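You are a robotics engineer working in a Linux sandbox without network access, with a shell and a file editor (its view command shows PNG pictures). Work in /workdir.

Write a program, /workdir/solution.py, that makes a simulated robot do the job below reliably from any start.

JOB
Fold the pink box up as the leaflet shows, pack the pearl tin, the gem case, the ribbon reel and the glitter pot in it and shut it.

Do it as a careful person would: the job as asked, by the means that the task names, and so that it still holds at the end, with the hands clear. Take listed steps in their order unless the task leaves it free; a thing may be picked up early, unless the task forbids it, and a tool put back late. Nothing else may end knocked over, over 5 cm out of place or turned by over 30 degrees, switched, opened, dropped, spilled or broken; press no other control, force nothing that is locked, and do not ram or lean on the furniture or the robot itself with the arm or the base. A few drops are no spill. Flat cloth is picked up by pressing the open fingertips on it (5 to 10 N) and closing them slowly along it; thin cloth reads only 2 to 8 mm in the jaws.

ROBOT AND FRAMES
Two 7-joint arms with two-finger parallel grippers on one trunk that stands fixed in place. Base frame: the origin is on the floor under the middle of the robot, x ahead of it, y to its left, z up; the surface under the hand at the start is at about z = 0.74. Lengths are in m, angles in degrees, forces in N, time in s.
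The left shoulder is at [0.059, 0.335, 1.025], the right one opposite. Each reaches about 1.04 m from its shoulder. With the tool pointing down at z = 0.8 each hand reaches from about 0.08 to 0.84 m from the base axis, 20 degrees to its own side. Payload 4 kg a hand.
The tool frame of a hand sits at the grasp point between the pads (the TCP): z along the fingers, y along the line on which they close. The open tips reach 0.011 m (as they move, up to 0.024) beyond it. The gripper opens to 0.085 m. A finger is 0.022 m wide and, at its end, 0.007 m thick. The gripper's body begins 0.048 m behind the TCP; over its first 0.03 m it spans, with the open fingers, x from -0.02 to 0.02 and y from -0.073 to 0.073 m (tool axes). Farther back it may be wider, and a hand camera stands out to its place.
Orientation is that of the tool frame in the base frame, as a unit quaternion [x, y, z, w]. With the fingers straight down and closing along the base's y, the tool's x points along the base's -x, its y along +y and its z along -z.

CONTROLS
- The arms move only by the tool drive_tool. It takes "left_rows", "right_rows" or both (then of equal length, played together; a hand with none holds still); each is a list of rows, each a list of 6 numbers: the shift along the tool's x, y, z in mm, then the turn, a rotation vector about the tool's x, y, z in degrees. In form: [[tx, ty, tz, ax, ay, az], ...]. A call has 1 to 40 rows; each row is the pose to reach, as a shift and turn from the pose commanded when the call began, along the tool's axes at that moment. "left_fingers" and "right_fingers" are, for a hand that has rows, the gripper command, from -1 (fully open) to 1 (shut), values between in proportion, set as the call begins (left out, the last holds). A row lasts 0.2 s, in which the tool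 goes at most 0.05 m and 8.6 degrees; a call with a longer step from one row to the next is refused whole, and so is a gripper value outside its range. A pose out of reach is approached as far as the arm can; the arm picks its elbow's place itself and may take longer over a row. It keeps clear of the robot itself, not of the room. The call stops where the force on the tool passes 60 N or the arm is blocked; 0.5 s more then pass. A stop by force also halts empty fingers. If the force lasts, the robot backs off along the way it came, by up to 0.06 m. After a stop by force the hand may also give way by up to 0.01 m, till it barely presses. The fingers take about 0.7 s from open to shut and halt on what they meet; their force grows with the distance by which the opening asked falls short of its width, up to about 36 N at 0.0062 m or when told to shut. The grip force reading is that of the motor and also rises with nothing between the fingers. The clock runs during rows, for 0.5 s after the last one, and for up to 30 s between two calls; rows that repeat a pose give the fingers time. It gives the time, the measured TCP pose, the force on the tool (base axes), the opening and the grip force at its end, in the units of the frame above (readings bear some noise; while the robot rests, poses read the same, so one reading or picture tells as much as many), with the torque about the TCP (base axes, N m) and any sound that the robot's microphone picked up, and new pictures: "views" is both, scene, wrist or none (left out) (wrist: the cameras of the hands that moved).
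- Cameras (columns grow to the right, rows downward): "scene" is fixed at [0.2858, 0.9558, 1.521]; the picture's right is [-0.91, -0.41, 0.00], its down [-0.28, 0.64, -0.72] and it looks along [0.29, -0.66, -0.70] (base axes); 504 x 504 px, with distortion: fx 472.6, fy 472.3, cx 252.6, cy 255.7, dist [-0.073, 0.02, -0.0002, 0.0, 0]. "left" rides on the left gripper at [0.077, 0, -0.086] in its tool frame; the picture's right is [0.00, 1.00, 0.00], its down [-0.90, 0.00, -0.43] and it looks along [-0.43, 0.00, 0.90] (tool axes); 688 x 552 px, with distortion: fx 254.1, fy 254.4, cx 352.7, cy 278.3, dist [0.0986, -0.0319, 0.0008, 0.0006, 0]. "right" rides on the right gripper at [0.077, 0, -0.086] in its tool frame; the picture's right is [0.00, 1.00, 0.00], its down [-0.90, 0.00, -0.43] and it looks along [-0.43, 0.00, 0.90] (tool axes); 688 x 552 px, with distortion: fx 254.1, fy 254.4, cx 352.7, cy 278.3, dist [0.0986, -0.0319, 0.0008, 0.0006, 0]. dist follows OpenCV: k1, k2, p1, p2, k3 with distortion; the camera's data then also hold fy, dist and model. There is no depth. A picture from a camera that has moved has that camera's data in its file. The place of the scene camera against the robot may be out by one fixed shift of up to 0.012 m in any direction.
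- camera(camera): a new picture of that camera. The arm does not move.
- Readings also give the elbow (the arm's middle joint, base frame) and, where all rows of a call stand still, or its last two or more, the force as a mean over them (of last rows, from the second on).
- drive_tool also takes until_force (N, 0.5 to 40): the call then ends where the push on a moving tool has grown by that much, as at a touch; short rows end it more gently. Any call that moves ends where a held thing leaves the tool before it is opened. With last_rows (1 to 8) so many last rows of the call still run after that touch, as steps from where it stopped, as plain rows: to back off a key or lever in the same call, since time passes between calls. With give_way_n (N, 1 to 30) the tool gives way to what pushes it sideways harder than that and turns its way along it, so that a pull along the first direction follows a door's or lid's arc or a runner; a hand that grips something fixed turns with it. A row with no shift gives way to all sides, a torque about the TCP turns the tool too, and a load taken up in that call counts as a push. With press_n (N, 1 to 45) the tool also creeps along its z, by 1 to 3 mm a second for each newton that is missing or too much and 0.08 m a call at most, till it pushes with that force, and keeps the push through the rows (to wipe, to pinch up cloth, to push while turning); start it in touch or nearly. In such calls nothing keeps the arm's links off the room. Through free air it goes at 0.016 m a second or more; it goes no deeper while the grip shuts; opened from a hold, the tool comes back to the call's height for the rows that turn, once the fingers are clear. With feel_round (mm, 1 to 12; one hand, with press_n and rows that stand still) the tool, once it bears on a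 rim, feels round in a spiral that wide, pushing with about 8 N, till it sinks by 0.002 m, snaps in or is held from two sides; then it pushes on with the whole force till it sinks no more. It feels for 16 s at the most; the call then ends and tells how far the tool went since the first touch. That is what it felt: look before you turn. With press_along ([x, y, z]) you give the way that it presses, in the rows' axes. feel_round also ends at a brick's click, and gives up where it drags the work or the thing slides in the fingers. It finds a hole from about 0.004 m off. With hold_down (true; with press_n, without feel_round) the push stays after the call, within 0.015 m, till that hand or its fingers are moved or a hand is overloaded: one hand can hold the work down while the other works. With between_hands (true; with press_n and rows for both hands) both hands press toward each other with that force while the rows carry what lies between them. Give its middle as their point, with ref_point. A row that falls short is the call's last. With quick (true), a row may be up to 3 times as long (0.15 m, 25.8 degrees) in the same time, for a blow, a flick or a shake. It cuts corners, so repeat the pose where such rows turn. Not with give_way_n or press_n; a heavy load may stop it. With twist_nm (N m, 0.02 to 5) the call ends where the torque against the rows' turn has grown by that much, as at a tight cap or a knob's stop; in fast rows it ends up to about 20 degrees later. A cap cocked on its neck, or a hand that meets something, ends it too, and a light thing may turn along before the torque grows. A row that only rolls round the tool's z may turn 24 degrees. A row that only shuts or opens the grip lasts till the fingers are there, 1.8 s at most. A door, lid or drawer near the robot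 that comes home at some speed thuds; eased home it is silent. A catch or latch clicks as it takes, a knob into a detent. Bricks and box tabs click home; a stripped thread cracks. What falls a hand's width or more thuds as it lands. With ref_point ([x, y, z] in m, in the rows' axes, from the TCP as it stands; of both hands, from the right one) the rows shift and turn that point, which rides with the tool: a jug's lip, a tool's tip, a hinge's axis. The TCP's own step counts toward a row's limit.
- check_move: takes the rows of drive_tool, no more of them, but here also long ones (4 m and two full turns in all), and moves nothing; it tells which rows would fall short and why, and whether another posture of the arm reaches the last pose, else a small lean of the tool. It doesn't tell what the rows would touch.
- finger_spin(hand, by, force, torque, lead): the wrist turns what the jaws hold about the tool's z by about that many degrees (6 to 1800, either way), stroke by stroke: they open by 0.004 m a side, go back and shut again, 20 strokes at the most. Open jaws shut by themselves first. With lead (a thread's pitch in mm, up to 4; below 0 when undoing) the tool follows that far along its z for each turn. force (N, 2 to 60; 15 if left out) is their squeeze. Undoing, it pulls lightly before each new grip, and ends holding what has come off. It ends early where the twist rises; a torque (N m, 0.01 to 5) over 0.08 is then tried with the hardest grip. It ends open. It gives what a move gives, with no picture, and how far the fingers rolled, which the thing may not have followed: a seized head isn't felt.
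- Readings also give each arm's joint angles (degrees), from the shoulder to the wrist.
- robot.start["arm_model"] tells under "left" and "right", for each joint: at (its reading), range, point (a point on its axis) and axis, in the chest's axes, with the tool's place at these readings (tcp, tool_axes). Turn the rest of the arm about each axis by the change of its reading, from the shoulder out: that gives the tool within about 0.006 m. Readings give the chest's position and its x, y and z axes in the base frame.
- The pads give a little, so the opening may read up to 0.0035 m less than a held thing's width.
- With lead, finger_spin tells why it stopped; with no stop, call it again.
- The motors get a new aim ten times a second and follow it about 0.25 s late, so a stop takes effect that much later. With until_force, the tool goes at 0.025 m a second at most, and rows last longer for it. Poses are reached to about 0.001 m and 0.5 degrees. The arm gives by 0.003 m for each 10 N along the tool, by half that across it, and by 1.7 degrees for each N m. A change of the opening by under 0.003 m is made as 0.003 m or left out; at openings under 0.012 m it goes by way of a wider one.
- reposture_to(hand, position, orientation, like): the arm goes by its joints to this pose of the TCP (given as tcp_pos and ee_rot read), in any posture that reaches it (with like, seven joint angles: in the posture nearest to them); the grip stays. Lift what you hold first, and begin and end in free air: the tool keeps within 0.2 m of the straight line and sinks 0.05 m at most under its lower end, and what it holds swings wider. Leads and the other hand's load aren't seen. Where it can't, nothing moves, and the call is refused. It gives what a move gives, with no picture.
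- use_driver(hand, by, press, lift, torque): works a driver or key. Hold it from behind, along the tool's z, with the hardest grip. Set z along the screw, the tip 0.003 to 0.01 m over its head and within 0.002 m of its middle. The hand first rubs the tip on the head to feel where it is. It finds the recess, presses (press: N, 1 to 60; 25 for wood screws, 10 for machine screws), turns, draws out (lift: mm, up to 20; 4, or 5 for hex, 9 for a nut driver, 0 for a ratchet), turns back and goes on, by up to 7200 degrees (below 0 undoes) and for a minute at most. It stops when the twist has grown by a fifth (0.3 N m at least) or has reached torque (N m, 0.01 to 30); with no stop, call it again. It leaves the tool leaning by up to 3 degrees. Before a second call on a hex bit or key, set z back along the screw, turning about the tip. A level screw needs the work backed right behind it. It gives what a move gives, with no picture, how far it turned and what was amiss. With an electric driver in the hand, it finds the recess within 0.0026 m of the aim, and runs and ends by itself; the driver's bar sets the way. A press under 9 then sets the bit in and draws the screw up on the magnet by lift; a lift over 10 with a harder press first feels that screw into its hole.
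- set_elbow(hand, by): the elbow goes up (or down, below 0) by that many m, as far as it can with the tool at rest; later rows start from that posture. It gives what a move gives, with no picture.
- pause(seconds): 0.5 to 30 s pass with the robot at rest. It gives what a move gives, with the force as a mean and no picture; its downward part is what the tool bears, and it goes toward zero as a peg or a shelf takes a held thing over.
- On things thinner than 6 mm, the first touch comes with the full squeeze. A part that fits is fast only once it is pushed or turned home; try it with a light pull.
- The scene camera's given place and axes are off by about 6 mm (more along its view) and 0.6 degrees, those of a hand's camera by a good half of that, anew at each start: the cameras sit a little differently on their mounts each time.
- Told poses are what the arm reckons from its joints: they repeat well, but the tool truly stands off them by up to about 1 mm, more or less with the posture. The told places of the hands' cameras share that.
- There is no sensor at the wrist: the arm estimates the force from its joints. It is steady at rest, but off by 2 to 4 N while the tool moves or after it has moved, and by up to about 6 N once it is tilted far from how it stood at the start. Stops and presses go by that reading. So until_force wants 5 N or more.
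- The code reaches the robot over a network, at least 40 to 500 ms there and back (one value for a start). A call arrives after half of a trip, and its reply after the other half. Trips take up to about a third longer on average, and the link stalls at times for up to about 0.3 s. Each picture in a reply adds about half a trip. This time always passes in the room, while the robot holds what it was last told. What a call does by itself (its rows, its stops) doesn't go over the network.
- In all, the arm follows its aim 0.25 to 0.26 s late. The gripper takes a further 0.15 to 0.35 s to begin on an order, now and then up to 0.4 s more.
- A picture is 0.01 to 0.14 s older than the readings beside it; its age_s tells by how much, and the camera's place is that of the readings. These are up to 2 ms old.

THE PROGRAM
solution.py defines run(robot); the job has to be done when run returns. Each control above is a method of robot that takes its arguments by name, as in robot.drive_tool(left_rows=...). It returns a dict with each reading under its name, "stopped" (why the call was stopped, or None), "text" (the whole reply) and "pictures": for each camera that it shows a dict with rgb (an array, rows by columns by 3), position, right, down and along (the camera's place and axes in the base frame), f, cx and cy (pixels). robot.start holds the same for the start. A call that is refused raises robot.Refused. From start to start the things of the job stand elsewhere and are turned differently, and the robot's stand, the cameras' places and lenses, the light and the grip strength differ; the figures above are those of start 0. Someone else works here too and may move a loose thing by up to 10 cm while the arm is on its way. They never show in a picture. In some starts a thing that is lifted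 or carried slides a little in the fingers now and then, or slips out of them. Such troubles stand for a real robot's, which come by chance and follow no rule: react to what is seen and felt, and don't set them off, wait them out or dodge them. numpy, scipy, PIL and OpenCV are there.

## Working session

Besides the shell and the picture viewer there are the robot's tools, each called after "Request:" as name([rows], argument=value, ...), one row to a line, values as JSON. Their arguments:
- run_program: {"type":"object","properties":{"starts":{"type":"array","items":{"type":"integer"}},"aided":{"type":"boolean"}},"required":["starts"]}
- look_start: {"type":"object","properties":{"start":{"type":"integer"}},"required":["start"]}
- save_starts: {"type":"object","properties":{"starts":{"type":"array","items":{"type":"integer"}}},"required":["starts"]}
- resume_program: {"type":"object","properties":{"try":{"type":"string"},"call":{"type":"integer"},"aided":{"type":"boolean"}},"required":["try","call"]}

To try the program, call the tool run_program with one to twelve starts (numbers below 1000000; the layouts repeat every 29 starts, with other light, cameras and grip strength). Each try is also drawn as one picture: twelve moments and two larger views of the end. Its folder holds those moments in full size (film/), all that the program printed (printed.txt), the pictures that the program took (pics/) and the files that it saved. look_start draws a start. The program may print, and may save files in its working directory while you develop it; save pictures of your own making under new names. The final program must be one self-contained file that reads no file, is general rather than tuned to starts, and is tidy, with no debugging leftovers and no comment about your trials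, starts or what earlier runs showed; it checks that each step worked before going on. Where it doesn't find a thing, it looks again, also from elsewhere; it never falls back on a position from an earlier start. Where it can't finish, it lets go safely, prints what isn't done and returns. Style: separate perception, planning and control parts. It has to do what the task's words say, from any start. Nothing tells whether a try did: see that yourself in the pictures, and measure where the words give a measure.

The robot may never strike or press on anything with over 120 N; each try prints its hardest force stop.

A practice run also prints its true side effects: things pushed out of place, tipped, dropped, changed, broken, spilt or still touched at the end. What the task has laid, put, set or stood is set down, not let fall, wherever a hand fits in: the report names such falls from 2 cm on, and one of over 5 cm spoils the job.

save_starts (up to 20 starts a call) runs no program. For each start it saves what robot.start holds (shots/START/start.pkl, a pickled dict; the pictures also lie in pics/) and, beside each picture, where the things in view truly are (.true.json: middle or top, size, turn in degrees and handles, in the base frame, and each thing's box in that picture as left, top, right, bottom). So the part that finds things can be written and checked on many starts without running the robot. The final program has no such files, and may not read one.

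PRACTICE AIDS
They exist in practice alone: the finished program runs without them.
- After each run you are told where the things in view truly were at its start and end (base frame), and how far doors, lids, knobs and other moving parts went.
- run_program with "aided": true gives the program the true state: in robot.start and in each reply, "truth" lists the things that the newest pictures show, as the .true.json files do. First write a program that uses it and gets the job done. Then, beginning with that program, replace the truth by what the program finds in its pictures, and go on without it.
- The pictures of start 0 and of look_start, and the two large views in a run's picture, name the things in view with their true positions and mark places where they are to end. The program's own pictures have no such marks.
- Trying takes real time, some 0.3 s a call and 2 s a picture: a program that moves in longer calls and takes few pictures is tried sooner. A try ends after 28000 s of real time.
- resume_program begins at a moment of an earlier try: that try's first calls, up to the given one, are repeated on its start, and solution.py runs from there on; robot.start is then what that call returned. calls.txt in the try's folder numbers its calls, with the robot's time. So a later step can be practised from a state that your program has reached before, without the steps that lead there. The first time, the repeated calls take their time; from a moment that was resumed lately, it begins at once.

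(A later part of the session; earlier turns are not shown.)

```bash
cd /workdir; cat ops.py ops2.py
```

```text
from lib import *
from model import tool,reach,touch,near,hand,gap
OTHER={'left':'right','right':'left'}
def fing(w): return 1-2*w/85
class W:
    def __init__(s,robot,B=None):
        s.b=Bot(robot); s.r=robot; s.B=B or truebox(s.b); s.w={h:round(s.b.last[h+'_grip_width']*1000) for h in OTHER}
    def retrue(s):
        T={t['name']:t for t in s.b.last['truth']}
        x=T['pink box']; deg=x['yaw']+90
        ax=[np.array(T[n]['axis'])*k for n,k in(('pink box left side',1),('pink box right side',-1)) if n in T]
        if ax: deg=(deg+np.degrees(np.arctan2(ax[0][1],ax[0][0])))/2
        s.B=Box(x['centre'],deg)
    def T(s,h,xyz,R,w=None):
        R=s.B.R@R; return s.B.P(*xyz)-R[:,2]*reach(s.w[h] if w is None else w)/1000,R
    def tip(s,h):
        p,R=s.b.pose(h); return s.B.loc(p+R[:,2]*reach(s.w[h])/1000)
    def go(s,h,pts,w=None,**kw):
        if w is not None: s.w[h]=w; kw[h[0]+'f']=fing(w)
        return s.b.go(**{h:[s.T(h,p,R) for p,R in pts]},**kw)
    def up(s,h,z=130,**kw):
        p,R=s.b.cmd[h]; q=p.copy(); q[2]=max(p[2],.74+z/1000+.024); s.b.go(**{h:(q,R)},**kw)
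    def hold(s,h,xy,R,w=0,n=35,z=4.5):
        s.go(h,[((*xy,90),R),((*xy,z+3),R)],w=w)
        s.b.go(**{h:[s.b.cmd[h]]*4},press_n=n,press_along=list(s.b.cmd[h][1].T@[0,0,-1]),hold_down=True)
    def release(s,h,z=110):
        s.b.sync(h); p,R=s.b.cmd[h]
        s.b.go(**{h:(p+[0,0,.04],R)},step=.02); s.b.sync(h); s.up(h,z)
    def wait(s,t):
        while t>0: s.b.note(s.r.pause(seconds=min(t,30))); t-=30
    def st(s,tag=''): return state(s.b,tag)
    def F(s,h): return s.B.R.T@np.array(s.b.last[h+'_ft_force'])
def spin(w):
    w.b.go(left=[(np.array([.45,.3,1.0]),tool(a)) for a in(180,270,360)],right=[(np.array([.45,-.15,1.0]),tool(a)) for a in(180,90,0)],lf=1,rf=1)
    w.w={'left':0,'right':0}
def side(w,s,top=135,dwell=30):
    P='left' if s>0 else 'right'; H=OTHER[P]; N='LS' if s>0 else 'RS'
    R0=tool(0)
    w.go(P,[((0,s*160,110),R0)])
    w.hold(H,(0,-s*35),tool(0,17,-s*90))
    w.go(P,[((0,s*148,15),R0),((0,s*146,-.6),R0)],step=.03)
    def arc(a,d=10): return (0,s*(86.5+(48.5-d)*cd(a)+5),-.6+(48.5-d*.6)*sd(a)),R0
    w.go(P,[arc(0)],step=.004); w.st('edge')
    w.go(P,[arc(a) for a in range(4,53,4)]); w.st('lift')
    w.go(P,[((0,s*150,38),R0),((0,s*150,10),tool(0,10,s*90))],step=.02); w.st('free')
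    R=tool(0,20,s*90)
    path=[((0,s*130,10),R)]+[(touch({N:a},N,(0,s*122),R),R) for a in list(range(60,top,10))+[top]]
    w.go(P,path,step=.02); w.st('over')
    w.wait(dwell); w.st('dwelt')
    w.go(P,path[::-1][1:-1]+[((0,s*140,30),R),((0,s*150,110),R0)],step=.02); w.st('free')
    w.release(H)

from model import frames,slide
def angles(w):
    return {v:t['now'] for t in w.b.last['truth'] for k,v in SHORT.items() if t['name']=='pink box '+k}
def earpath(s,e,sa,R,top,r=40,z=7):
    """e=-1 front, +1 back"""
    S='LS' if s>0 else 'RS'; N=S[0]+('F' if e<0 else 'B')+'E'; out=[]
    for a in list(range(0,top,15))+[top]:
        A={S:sa,N:a}; Rp,tp=frames(A)[N]
        p=Rp@np.array([e*(68.2+r),s*92,0])+tp; p[2]=z
        n=-Rp[:,2]; nh=unit(n*[1,1,0])
        out.append(slide(A,N,p,nh,R))
    return out
def ear(w,s,e,top=165,dwell=10,sa=None):
    P='left' if s>0 else 'right'; H=OTHER[P]
    sa=sa or angles(w)['LS' if s>0 else 'RS']
    R=tool(0,0,-s*90)
    path=earpath(s,e,sa,R,top)
    print(np.round(path[0]),np.round(path[-1]))
    st=path[0]+[0,s*8,0]
    w.go(P,[((st[0],st[1],110),R)])
    w.hold(H,(-e*35,-s*35),tool(0,17,-s*90),n=25)
    w.go(P,[(st,R)]+[(p,R) for p in path],step=.02); w.st('over')
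    w.wait(dwell)
    w.go(P,[(p,R) for p in path[::-1][1:5]]+[(path[-6]+[0,0,100],R)],step=.02); w.st('free')
    w.release(H)
def shove(w,h,c,deg,at=(0,0),n=10):
    R=tool(0)
    w.hold(h,at,R,w=70,n=n,z=3)
    B2=Box(c,deg); p0,R0=w.b.cmd[h]
    D=B2.R@w.B.R.T
    w.b.go(**{h:(B2.o+D@(p0-w.B.o),D@R0)},step=.015,turn=5,press_n=n,press_along=[0,0,1])
    w.st('shoved'); w.release(h); w.retrue(); w.go(h,[(w.tip(h),R)],w=0)
def chainpt(A,r,R,w=0):
    return touch(A,'IW',(-126.2-r,0),R,w)
def corner(A,r):
    Rp,tp=frames(A)['IW']; return Rp@np.array([-126.2-r,0,-1.5])+tp
def front(w):
    P='right'; R0=tool(180)
    w.go(P,[((-192,0,15),R0),((-190,0,-.6),R0)],step=.03)
    def arc(a): 
        r=np.interp(a,[0,10,20,50,70],[92,93,94.5,94.5,93])
        return (-71.5-r*cd(a)-11,0,-.6+(r)*sd(a)),R0
    w.go(P,[((-172,0,-.6),R0)],step=.005); dx=w.tip(P)[0]+182.5; print('edge',dx,w.F(P)); w.B.o=w.B.P(dx,0,0)
    w.go(P,[arc(0)]+[arc(a) for a in list(range(2,21,3))+list(range(25,61,5))],step=.01); w.st('lift')
    w.go(P,[((-160,0,72),R0),((-195,0,45),R0),((-190,0,20),R0)],step=.02); w.st('free')
    S=[(18,8,6),(26,16,11),(28,32,12),(30,48,12)]
    pts=[]
    for a in S:
        c=corner(dict(zip(('FW','WT','IW'),a)),45.3); pts.append(c+[-11+3,0,-14])
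    print(np.round(pts))
    w.go(P,[(p,R0) for p in pts],step=.008); w.st('curl')
    for a in [(45,70,12),(70,78,12),(88,80,10)]:
        c=corner(dict(zip(('FW','WT','IW'),a)),32)+[-11+2,0,-1]
        w.go(P,[(c,R0)],step=.008); w.st(str(np.round(c)))
    for pts in ([(-32,52)],[(-21,48)],[(-21,38)],[(-29,24)],[(-41,16)],[(-52,14)],[(-58,14)]):
        w.go(P,[((x,0,z),R0) for x,z in pts],step=.008); w.st(str(pts[-1])); print(w.b.last['text'][-300:] if 'click' in w.b.last['text'] else '',end='')
        if np.linalg.norm(w.F(P))>22: break
    w.go(P,[((-30,0,30),R0),((-30,0,100),R0)],step=.02); w.st('free')
def CH(a): return dict(zip(('FW','WT','IW'),a))
def gripped(a,r=15,y=18,lam=25):
    Rp,tp=frames(CH(a))['IW']; tip=Rp@np.array([-126.2-r,y,0])+tp
    return tip,Rp@rot([0,0,1],lam)@frame([1,0,0],[0,1,0])
def rep(w,tag,P='right'):
    A=angles(w); Rp,tp=frames(A)['IW']; e=Rp@np.array([-171.5,0,-1.5])+tp; t=w.tip(P); F=w.F(P)
    print(f"{tag} {A.get('FW',0):.1f} {A.get('WT',0):.1f} {A.get('IW',0):.1f} slip {t[2]-e[2]:.1f} x {t[0]:.1f} F {F[0]:.1f} {F[2]:.1f}")
def f1(w):
    P='right'; R0=tool(180)
    w.go(P,[((-192,0,15),R0),((-190,0,-.6),R0)],step=.03)
    def arc(a,r): return (-71.5-r*cd(a)-11,0,-.6+(r)*sd(a)),R0
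    w.go(P,[((-173,0,-.6),R0)],step=.005); dx=w.tip(P)[0]+182.5; print('edge',dx,w.F(P)); w.B.o=w.B.P(dx,0,0)
    w.go(P,[arc(a,93) for a in(4,9,14,19)],step=.01); rep(w,'lift')
    w.go(P,[arc(12,94),arc(5,96),((-186,0,6),R0),((-190,0,5),R0),((-190,0,-.6),R0)],step=.01); rep(w,'free')
    w.go(P,[arc(0,93)]*2); rep(w,'in')
    for a in range(15,61,15):
        w.go(P,[arc(b,94) for b in(a-10,a-5,a)],step=.01); rep(w,'lift')
    w.go(P,[((-156,0,70),R0),((-186,0,40),R0),((-206,0,40),R0)],step=.015); rep(w,'free')
    w.go(P,[((-210,0,80),tool(90))])
def f2(w):
    P='right'
    c,R=gripped((45,0,0)); back=-R[:,2]*13
    w.go(P,[(c+back+[-40,0,10],R),(c+back+[-35,0,-6],R),(c+back+[-10,0,-6],R),(c+back,R)],w=85,step=.02); w.st('scoop')
    w.w[P]=0; w.b.go(right=[w.b.cmd[P]]*2,rf=1); w.st('grip'); print(w.b.last['right_grip_width'])
    w.go(P,[gripped(a) for a in((45,0,0),(35,10,20),(20,18,55),(6,22,97))],step=.01,turn=6); w.st('fold')
    w.go(P,[gripped(a) for a in((25,15,65),(50,10,50))],step=.01,turn=6); w.st('back')
    c,R=gripped((50,10,50))
    w.b.go(right=[w.b.cmd[P]]*2,rf=fing(40)); w.w[P]=40
    w.go(P,[(c-R[:,2]*55,R)],step=.02); w.st('free')
def vee(t1,tau,wd):
    u=np.array([cd(tau),0,sd(tau)]); return np.array([t1[0],0,t1[1]])+u*wd/2,tool(90,tau,180)
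def vee(t1,tau,wd,lam=20,y=5):
    u=np.array([cd(tau),0,sd(tau)]); d=np.array([sd(tau),0,-cd(tau)])
    return np.array([t1[0],y,t1[1]])+u*wd/2-d*11*sd(lam),rot([0,-1,0],tau)@tool(90,lam,270)
def f3(w):
    P='right'; wd=36; tau=48
    u=np.array([cd(tau),0,sd(tau)])
    path=[vee((corner(CH((a,2,60)),24)-u*wd)[[0,2]],tau,wd) for a in(20,35,50,65,78)]
    w.go(P,[vee((-170,110),20,wd),vee((-187,27),tau,wd)],w=wd,step=.03)
    w.go(P,path,step=.01); w.st('up')
    for x,z,tau in((-54,68,46),(-53,60,38),(-53,52,35),(-53,44,32),(-54,36,28),(-57,28,18),(-61,22,8),(-64,17,0)):
        w.go(P,[vee((x-wd*cd(tau),z-wd*sd(tau)),tau,wd)],step=.008,turn=6); w.st(str((x,z)))
        if np.linalg.norm(w.F(P))>25: return
    def info(t):
        w.st(t); L=w.b.last; print(L['right_grip_width'],L['right_grasp_force'],np.round(w.tip(P),1),[l for l in L['text'].split(chr(10)) if 'click' in l or 'sound' in l or 'hear' in l])
    w.go(P,[vee((-68.2,20),0,0)]*6,w=0); info('pinch')
    for z in (14,8,2):
        w.go(P,[vee((-68.2,z),0,0)],step=.003); info(z)
    w.b.cam('right')
    w.go(P,[vee((-68.2,6),0,0)]*4,w=24); info('open')
    w.go(P,[vee((-68.2,20),0,0)]*2,w=24); info('up')
    w.go(P,[vee((-68.2,20),0,0)]*6,w=0); info('pinch')
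    for z in (14,8,2):
        w.go(P,[vee((-68.2,z),0,0)],step=.003); info(z)
    w.go(P,[vee((-68.2,6),0,0)]*4+[vee((-68.2,100),0,0)],w=40); info('free')
from ops import *
AZ={'left':90,'right':-90}
def home(w):
    w.b.go(left=[(np.array([.45,.3,1.0]),tool(a)) for a in(180,270,360,450)],right=[(np.array([.45,-.15,1.0]),tool(a)) for a in(180,90,0,-90)],lf=1,rf=1)
    w.w={'left':0,'right':0}
def foldflat(w,P,hinge,az,L,top,N,r=32):
    o=np.array([cd(az),sd(az),0]); h=np.array([*hinge,0.]); R=tool(az)
    pt=lambda u,z:(h+o*(u+11)+[0,0,z],R)
    w.go(P,[pt(L+8,15),pt(L+6,-.6)],step=.03)
    def arc(a):
        d=np.interp(a,[0,20,65],[9,8,3])
        return pt(L*cd(a)-d,-.6+(L-np.interp(a,[0,20,65],[6,5,4]))*sd(a))
    w.go(P,[arc(0)],step=.005); print('edge',round((w.tip(P)-h)@o-11-L,1),np.round(w.F(P)))
    w.go(P,[arc(a) for a in range(4,41,4)],step=.01); w.st('lift')
    over=lambda a:pt(r*cd(a)+1.5*sd(a)-3*sd(a),1.5+r*sd(a)-1.5*cd(a)+1.5*cd(a))
    A=list(range(100,top,10))+[top]
    w.go(P,[arc(a) for a in range(45,66,5)]+[pt(3,r+4)]+[over(a) for a in A[:-2]],step=.01); w.st('mid')
    w.go(P,[over(a) for a in A[-2:]],step=.005); w.st('over')
    w.go(P,[over(a) for a in A[::-1][1:]]+[pt(12,r+4),pt(18,110)],step=.03); w.st('free')
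def side2(w,s,top=158):
    P='left' if s>0 else 'right'; H=OTHER[P]
    w.go(P,[((0,s*160,110),tool(s*90))])
    w.hold(H,(0,-s*25),tool(-s*90,15,-s*90))
    foldflat(w,P,(0,s*86.5),s*90,48.5,top,'LS' if s>0 else 'RS')
    w.release(H)
def ear2(w,s,e,top=150,sa=None,dwell=0):
    P='left' if s>0 else 'right'; H=OTHER[P]
    sa=sa or angles(w)['LS' if s>0 else 'RS']
    R=tool(s*90)
    path=earpath(s,e,sa,R,top)
    print(np.round(path[0]),np.round(path[-1]))
    st=path[0]+[0,s*8,0]
    w.go(P,[((st[0],st[1],110),R)])
    w.hold(H,(-e*25,-s*30),tool(-s*90,15,-s*90),n=25)
    w.go(P,[(st,R)],step=.03)
    w.go(P,[(p,R) for p in path],step=.02); w.st('over'); w.wait(dwell)
    w.go(P,[(p,R) for p in path[::-1][1:5]]+[(path[-6]+[0,0,100],R)],step=.02); w.st('free')
    w.release(H)
def info(w,t,P='right'):
    A=angles(w); L=w.b.last
    print(t,' '.join(f"{k}={A[k]:.0f}" for k in ('FW','WT','IW','LS','RS','LFE','RFE') if k in A),'F',np.round(w.F(P)).astype(int),'tip',np.round(w.tip(P)).astype(int),round(L[P+'_grip_width']*1000,1),*[l for l in L['text'].split(chr(10)) if 'click' in l or 'sound' in l or 'hear' in l])
def f0(w):
    w.go('left',[((42,40,110),tool(0,27,45))])
    w.go('right',[((-100,-100,110),tool(0)),((-170,-50,110),tool(90)),((-195,0,90),tool(180))])
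    w.hold('left',(42,12),tool(0,27,45),w=0,z=8)
def f2b(w):
    P='right'
    c,R=gripped((45,0,0)); back=-R[:,2]*13
    w.go(P,[(c+back+[-40,0,10],R),(c+back+[-35,0,-6],R),(c+back+[-10,0,-6],R),(c+back,R)],w=85,step=.02)
    w.w[P]=0; w.b.go(right=[w.b.cmd[P]]*2,rf=1); info(w,'grip')
    def g(a,comp):
        c,R=gripped(a); return c+comp*np.array([cd(a[0]),0,-sd(a[0])]),R
    for a,comp in(((45,0,0),0),((52,25,10),4),((45,55,10),4),((30,85,10),3),((15,105,10),2)):
        w.go(P,[g(a,comp)],step=.01,turn=6); info(w,a)
    w.go(P,[g(a,0) for a in((30,80,5),(42,55,0))],step=.01,turn=6); info(w,'back')
    c,R=gripped((42,55,0))
    w.b.go(right=[w.b.cmd[P]]*2,rf=fing(40)); w.w[P]=40
    w.go(P,[(c-R[:,2]*55,R)],step=.02); info(w,'free')
def f3b(w):
    P='right'; wd=30
    def T2(p,tau,wd=wd): return vee((p[0]-wd*cd(tau),p[1]-wd*sd(tau)),tau,wd)
    w.go(P,[vee((-170,110),20,wd),T2((-135,42),48)],w=wd,step=.03)
    w.go(P,[T2(corner(CH((a,66,4)),15)[[0,2]],48) for a in(15,30,45,60,72)],step=.01); info(w,'up')
    for x,z,tau in((-62,63,45),(-56,57,40),(-54,51,35),(-53,46,30),(-53,41,25),(-55,36,15),(-58,32,5)):
        w.go(P,[T2((x,z),tau)],step=.006,turn=6); info(w,(x,z))
        if np.linalg.norm(w.F(P))>30: return
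    w.go(P,[vee((-68.2,28),0,0)]*6,w=0,step=.003); info(w,'pinch')
    w.go(P,[vee((-68.2,30),0,0)]*4+[vee((-68.2,100),0,0)],w=40); info(w,'free')
def cpt(a,s,off=4):
    """point off the outer face of the front chain, s mm from the wall's foot"""
    p=np.array([-71.5,1.5]); th=0
    for ang,L in zip(a,(48.1,6.6,99)):
        th+=ang; d=np.array([-cd(th),sd(th)]); k=min(s,L); p=p+d*k; s-=k
        if s<=1e-9: break
    return p+off*np.array([-sd(th),-cd(th)])
def f3c(w):
    P='right'
    def T2(c,tau,wd): return vee((c[0]-(wd+3.15)*cd(tau),c[1]-(wd+3.15)*sd(tau)),tau,wd)
    wd=38
    w.go(P,[vee((-170,110),20,wd),T2((-135,44),48,wd)],w=wd,step=.03)
    w.go(P,[T2(cpt(a,s)+[2,0],48,wd) for a,s in(((20,56,2),72),((32,60,2),68),((45,60,2),64),((58,55,0),52),((70,52,0),45),((80,52,0),44),((86,52,0),44))],step=.01); info(w,'up')
    w.go(P,[T2(cpt(a,s)+[2,-1],48,wd) for a,s in(((86,52,0),48),((86,52,0),52),((86,55,0),62),((86,62,2),77))],step=.008); info(w,'out')
    for a,tau,wd,dx,dz in(((87,76,4),42,38,0,-2),((88,92,8),35,38,0,-4),((89,92,25),28,34,-2,-4),((89,92,45),15,28,-4,-3),((89,92,68),0,20,-3,-1)):
        w.go(P,[T2(cpt(a,77)+[dx,dz],tau,wd)],step=.006,turn=5,w=wd); info(w,a)
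        if np.linalg.norm(w.F(P))>30: return
    w.go(P,[vee((-68.2,24),0,0)]*6,w=0,step=.003); info(w,'pinch')
    w.go(P,[vee((-68.2,26),0,0)]*4+[vee((-68.2,100),0,0)],w=40); info(w,'free')
def f4(w):
    P='right'; H='left'
    w.release(H); info(w,'rel')
    R=tool(90,35,90)
    w.go(H,[((-67,60,90),R),((-67,60,66),R)])
    print('gap',gap(hand((-67,60,56),R,0),hand(w.tip(P),w.B.R.T@w.b.pose(P)[1],18)))
    w.b.go(left=[w.b.cmd[H]]*6,press_n=30,press_along=list(w.b.cmd[H][1].T@[0,0,-1]),hold_down=True); info(w,'press',H)
    for wd in(22,0,16,0):
        w.go(P,[vee((-68.2,24),0,0)]*5,w=wd); info(w,wd); print(w.tip(H),w.F(H))
    w.go(P,[vee((-68.2,26),0,0)]*4+[vee((-68.2,100),0,0)],w=40); info(w,'open')
    w.release(H); info(w,'free')
def carry(w,c,deg):
    P='right'; R=tool(-90,10,270)
    w.go(P,[((-68.2,-40,100),tool(a,10,270)) for a in(90,0,-90)],w=40)
    w.go(P,[((-68.2,0,70),R),((-68.2,0,20),R)],step=.03)
    w.go(P,[((-68.2,0,20),R)]*3,w=0); w.B=Box(c,deg)
    w.go(P,[((-68.2,0,20),R)],step=.015)
    w.go(P,[((-68.2,0,20),R)]*3+[((-68.2,0,110),R)],w=40); w.retrue()
    w.go(P,[((0,-80,120),R)],w=0); w.st('carried')
def foldflat2(w,P,hinge,az,L,top,r=27,dwell=0):
    o=np.array([cd(az),sd(az),0]); h=np.array([*hinge,0.]); R=tool(az)
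    pt=lambda u,z:(h+o*(u+11)+[0,0,z],R)
    w.go(P,[pt(L+8,15),pt(L+6,-.6)],step=.03)
    def arc(a):
        d=np.interp(a,[0,20,65],[9,8,3])
        return pt(L*cd(a)-d,-.6+(L-np.interp(a,[0,20,65],[6,5,4]))*sd(a))
    w.go(P,[arc(0)],step=.005); print('edge',round((w.tip(P)-h)@o-11-L,1),np.round(w.F(P)))
    w.go(P,[arc(a) for a in range(5,41,5)],step=.01); w.st('lift')
    over=lambda a:pt(r*cd(a)-2*sd(a),1.5+r*sd(a)+.5*cd(a))
    A=list(range(100,top,10))+[top]
    w.go(P,[arc(a) for a in range(45,66,5)]+[pt(3,r+4)]+[over(a) for a in A],step=.01); w.st('over')
    w.wait(dwell)
    w.go(P,[over(a) for a in A[::-1][1:]]+[pt(12,r+4),pt(18,110)],step=.03); w.st('free')
def wing(w,s,top=170,dwell=0):
    P='left' if s>0 else 'right'; H=OTHER[P]
    w.go(P,[((200,s*145,110),tool(s*90))])
    w.hold(H,(200,-s*25),tool(-s*90,15,-s*90))
    foldflat2(w,P,(200,s*82),s*90,40,top,dwell=dwell)
    w.release(H)
def flap(w,top=178,dwell=20):
    w.go('left',[((250,60,120),tool(45)),((311,0,110),tool(0))])
    w.hold('right',(145,0),tool(-90,20,215))
    foldflat2(w,'left',(252.7,0),0,39.3,top,dwell=dwell)
    w.release('right')
def foldflat3(w,P,hinge,az,L,top,r=27,dwell=0):
    o=np.array([cd(az),sd(az),0]); h=np.array([*hinge,0.]); R=tool(az)
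    pt=lambda u,z:(h+o*(u+11)+[0,0,z],R)
    w.go(P,[pt(L+8,15),pt(L+6,-2)],step=.03)
    def arc(a):
        d=np.interp(a,[0,20,65],[9,8,3])
        return pt(L*cd(a)-d,-1.5+(L-np.interp(a,[0,20,65],[4,4,3]))*sd(a))
    w.go(P,[pt(L-9,-2)],step=.005); print('edge',round((w.tip(P)-h)@o-11-L,1),np.round(w.F(P)))
    w.go(P,[pt(L-9,z) for z in np.arange(-1,9,1.5)]+[pt(L+5,7),pt(L+5,-2)]); w.st('one')
    w.go(P,[pt(L-2,-2),pt(L-9,-2)]+[arc(a) for a in (2,4,7,10,13,16,20,25,30,35,40)],step=.005); w.st('lift')
    over=lambda a:pt(r*cd(a)-2*sd(a),1.5+r*sd(a)+.5*cd(a))
    A=list(range(100,top,10))+[top]
    w.go(P,[arc(a) for a in range(45,66,5)]+[pt(3,r+4)]+[over(a) for a in A],step=.01); w.st('over')
    w.wait(dwell)
    w.go(P,[over(a) for a in A[::-1][1:]]+[pt(12,r+4),pt(18,110)],step=.03); w.st('free')
def tophold(w,n=25):
    R=tool(180,12,200)
    w.go('right',[((-20,-80,130),tool(-90)),((-50,-80,130),tool(0)),((-70,-70,130),tool(90)),((-77,-45,110),R)])
    w.hold('right',(-77,-45),R,n=n,z=52)
def lidlift(w):
    P='left'; R=tool(0); L=182.7
    pt=lambda u,z:((71.5+u+11,0,z),R)
    arc=lambda a,d:pt(L*cd(a)-d,-1.5+(L-2)*sd(a))
    w.go(P,[pt(L+10,70),pt(L+8,15),pt(L+6,-2)],step=.03)
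    w.go(P,[pt(L-7,-2)],step=.005); print('edge',round(w.tip(P)[0]-82.5-L,1),np.round(w.F(P)))
    w.go(P,[arc(a,7) for a in(.5,1,2,3,5,7,9)]+[pt(L+4,24),pt(L+6,-2)],step=.008); w.st('one')
    w.go(P,[pt(L-7,-2)]+[arc(a,6) for a in(.5,1,2,4,7,10,14,18,22,26,30,35,40,45,50)],step=.012); w.st('lift')
    back=lambda a,r:pt(r*cd(a)+1.5*sd(a),1.5+r*sd(a))
    w.go(P,[arc(56,3),arc(62,2),back(70,172),back(78,162),back(85,156),back(90,153)],step=.02); w.st('up')
def shut(w):
    P='left'; R=tool(0); r=104
    on=lambda a,d=0:((71.5+r*cd(90+a)+1.5*cd(a)+11-1,30,49.5+r*sd(90+a)+1.5*sd(a)-d),R)
    for a in(20,40,55,65,72,78,84,90):
        w.go(P,[on(b) for b in np.linspace(a-(20 if a<45 else 6),a,4)[1:]],step=.012); lid(w,a)
        if np.linalg.norm(w.F(P))>20: break
    w.go(P,[on(a,4)]); lid(w,'press')
    w.b.cam('scene')
    w.go(P,[on(a,-30),on(a,-150)],step=.01); lid(w,'free'); w.release('right',200); lid(w,'free')
def lid(w,t,P='left'):
    A=angles(w); L=w.b.last
    print(t,' '.join(f"{k}={A[k]:.0f}" for k in ('BW','LID','FL','LW','RW','LBE','RBE') if k in A),'F',np.round(w.F(P)).astype(int),'tip',np.round(w.tip(P)).astype(int),*[l for l in L['text'].split(chr(10)) if 'hear' in l])
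def lidlift(w):
    P='left'; R=tool(0); L=181.2
    pt=lambda u,z:((71.5+u+11,0,z),R)
    w.go(P,[pt(L+10,70),pt(L+8,15),pt(L+6,-2)],step=.03)
    w.go(P,[pt(L-6,-2)],step=.005); dx=w.tip(P)[0]-82.5-L; print('edge',round(dx,1),np.round(w.F(P))); w.B.o=w.B.P(dx,0,0)
    arc=lambda a,d,m=1.5:pt(L*cd(a)-d,-m+L*sd(a))
    w.go(P,[arc(a,np.interp(a,[0,2,6],[6,6,4])) for a in(.5,1,2,3,5,7,10,13,16,19,22)],step=.012); lid(w,'one')
    w.go(P,[arc(16,3),arc(10,2),arc(6,0),pt(L+6,14),pt(L+6,-1)],step=.012); lid(w,'free')
    w.go(P,[pt(L-5,-1)]+[arc(a,4,9) for a in(5,8,12,16,20,25,30)],step=.012); lid(w,'30')
    w.go(P,[arc(a,4,9) for a in(35,40,45)],step=.012); lid(w,'45')
    back=lambda a,r:pt(r*cd(a)+1.5*sd(a),1.5+r*sd(a))
    w.go(P,[arc(52,4,13),arc(60,4,18),back(70,160),back(78,156),back(85,153),back(90,153)],step=.02); lid(w,'up')
def lidlift(w):
    P='left'; R0=tool(0,20,0); h=np.array([71.5,0,1.5]); g=np.array([195,82,14.])
    def at(a,pull=0):
        Q=rot([0,-1,0],a); return h+Q@(g-h+[pull,0,0]),Q@R0
    w.go(P,[(g-R0[:,2]*90,R0),(g,R0)],w=40,step=.03)
    w.go(P,[(g,R0)]*4,w=0); lid(w,'grip'); print(w.b.last['left_grip_width'])
    w.go(P,[at(a,2) for a in range(5,56,5)],step=.015); lid(w,'lift')
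    w.go(P,[at(a) for a in (45,35,27)],step=.015)
    c,R=at(27); w.go(P,[(c,R)]*3+[(c-R[:,2]*70,R)],w=40,step=.03); lid(w,'free')
    R=tool(0); L=181.2
    pt=lambda u,z:((71.5+u+11,0,z),R)
    w.go(P,[pt(L-20,170),pt(L+8,130),pt(L+8,45)],w=0,step=.03)
    arc=lambda a,d,m=1.5:pt(L*cd(a)-d,-m+L*sd(a))
    w.go(P,[arc(a,2,22) for a in range(20,56,5)],step=.015); lid(w,'55')
    back=lambda a,r:pt(r*cd(a)+1.5*sd(a),1.5+r*sd(a))
    w.go(P,[arc(a,3,24) for a in range(60,86,5)]+[arc(90,0,26)],step=.015); lid(w,'up')
def rewing(w,s,top=175,dwell=15,r=27):
    P='left' if s>0 else 'right'; H=OTHER[P]; az=s*90
    o=np.array([cd(az),sd(az),0]); h=np.array([200,s*82,0.]); R=tool(az)
    pt=lambda u,z:(h+o*(u+11)+[0,0,z],R)
    w.go(P,[pt(15,110)])
    w.hold(H,(200,-s*25),tool(-s*90,15,-s*90))
    over=lambda a:pt(r*cd(a)-2*sd(a),1.5+r*sd(a)+.5*cd(a))
    A=list(range(100,top,10))+[top]
    w.go(P,[pt(15,r+4),pt(3,r+4)]+[over(a) for a in A],step=.02); w.st('over')
    w.wait(dwell)
    w.go(P,[over(a) for a in A[::-1][1:]]+[pt(12,r+4),pt(18,110)],step=.03); w.st('free')
    w.release(H)
```

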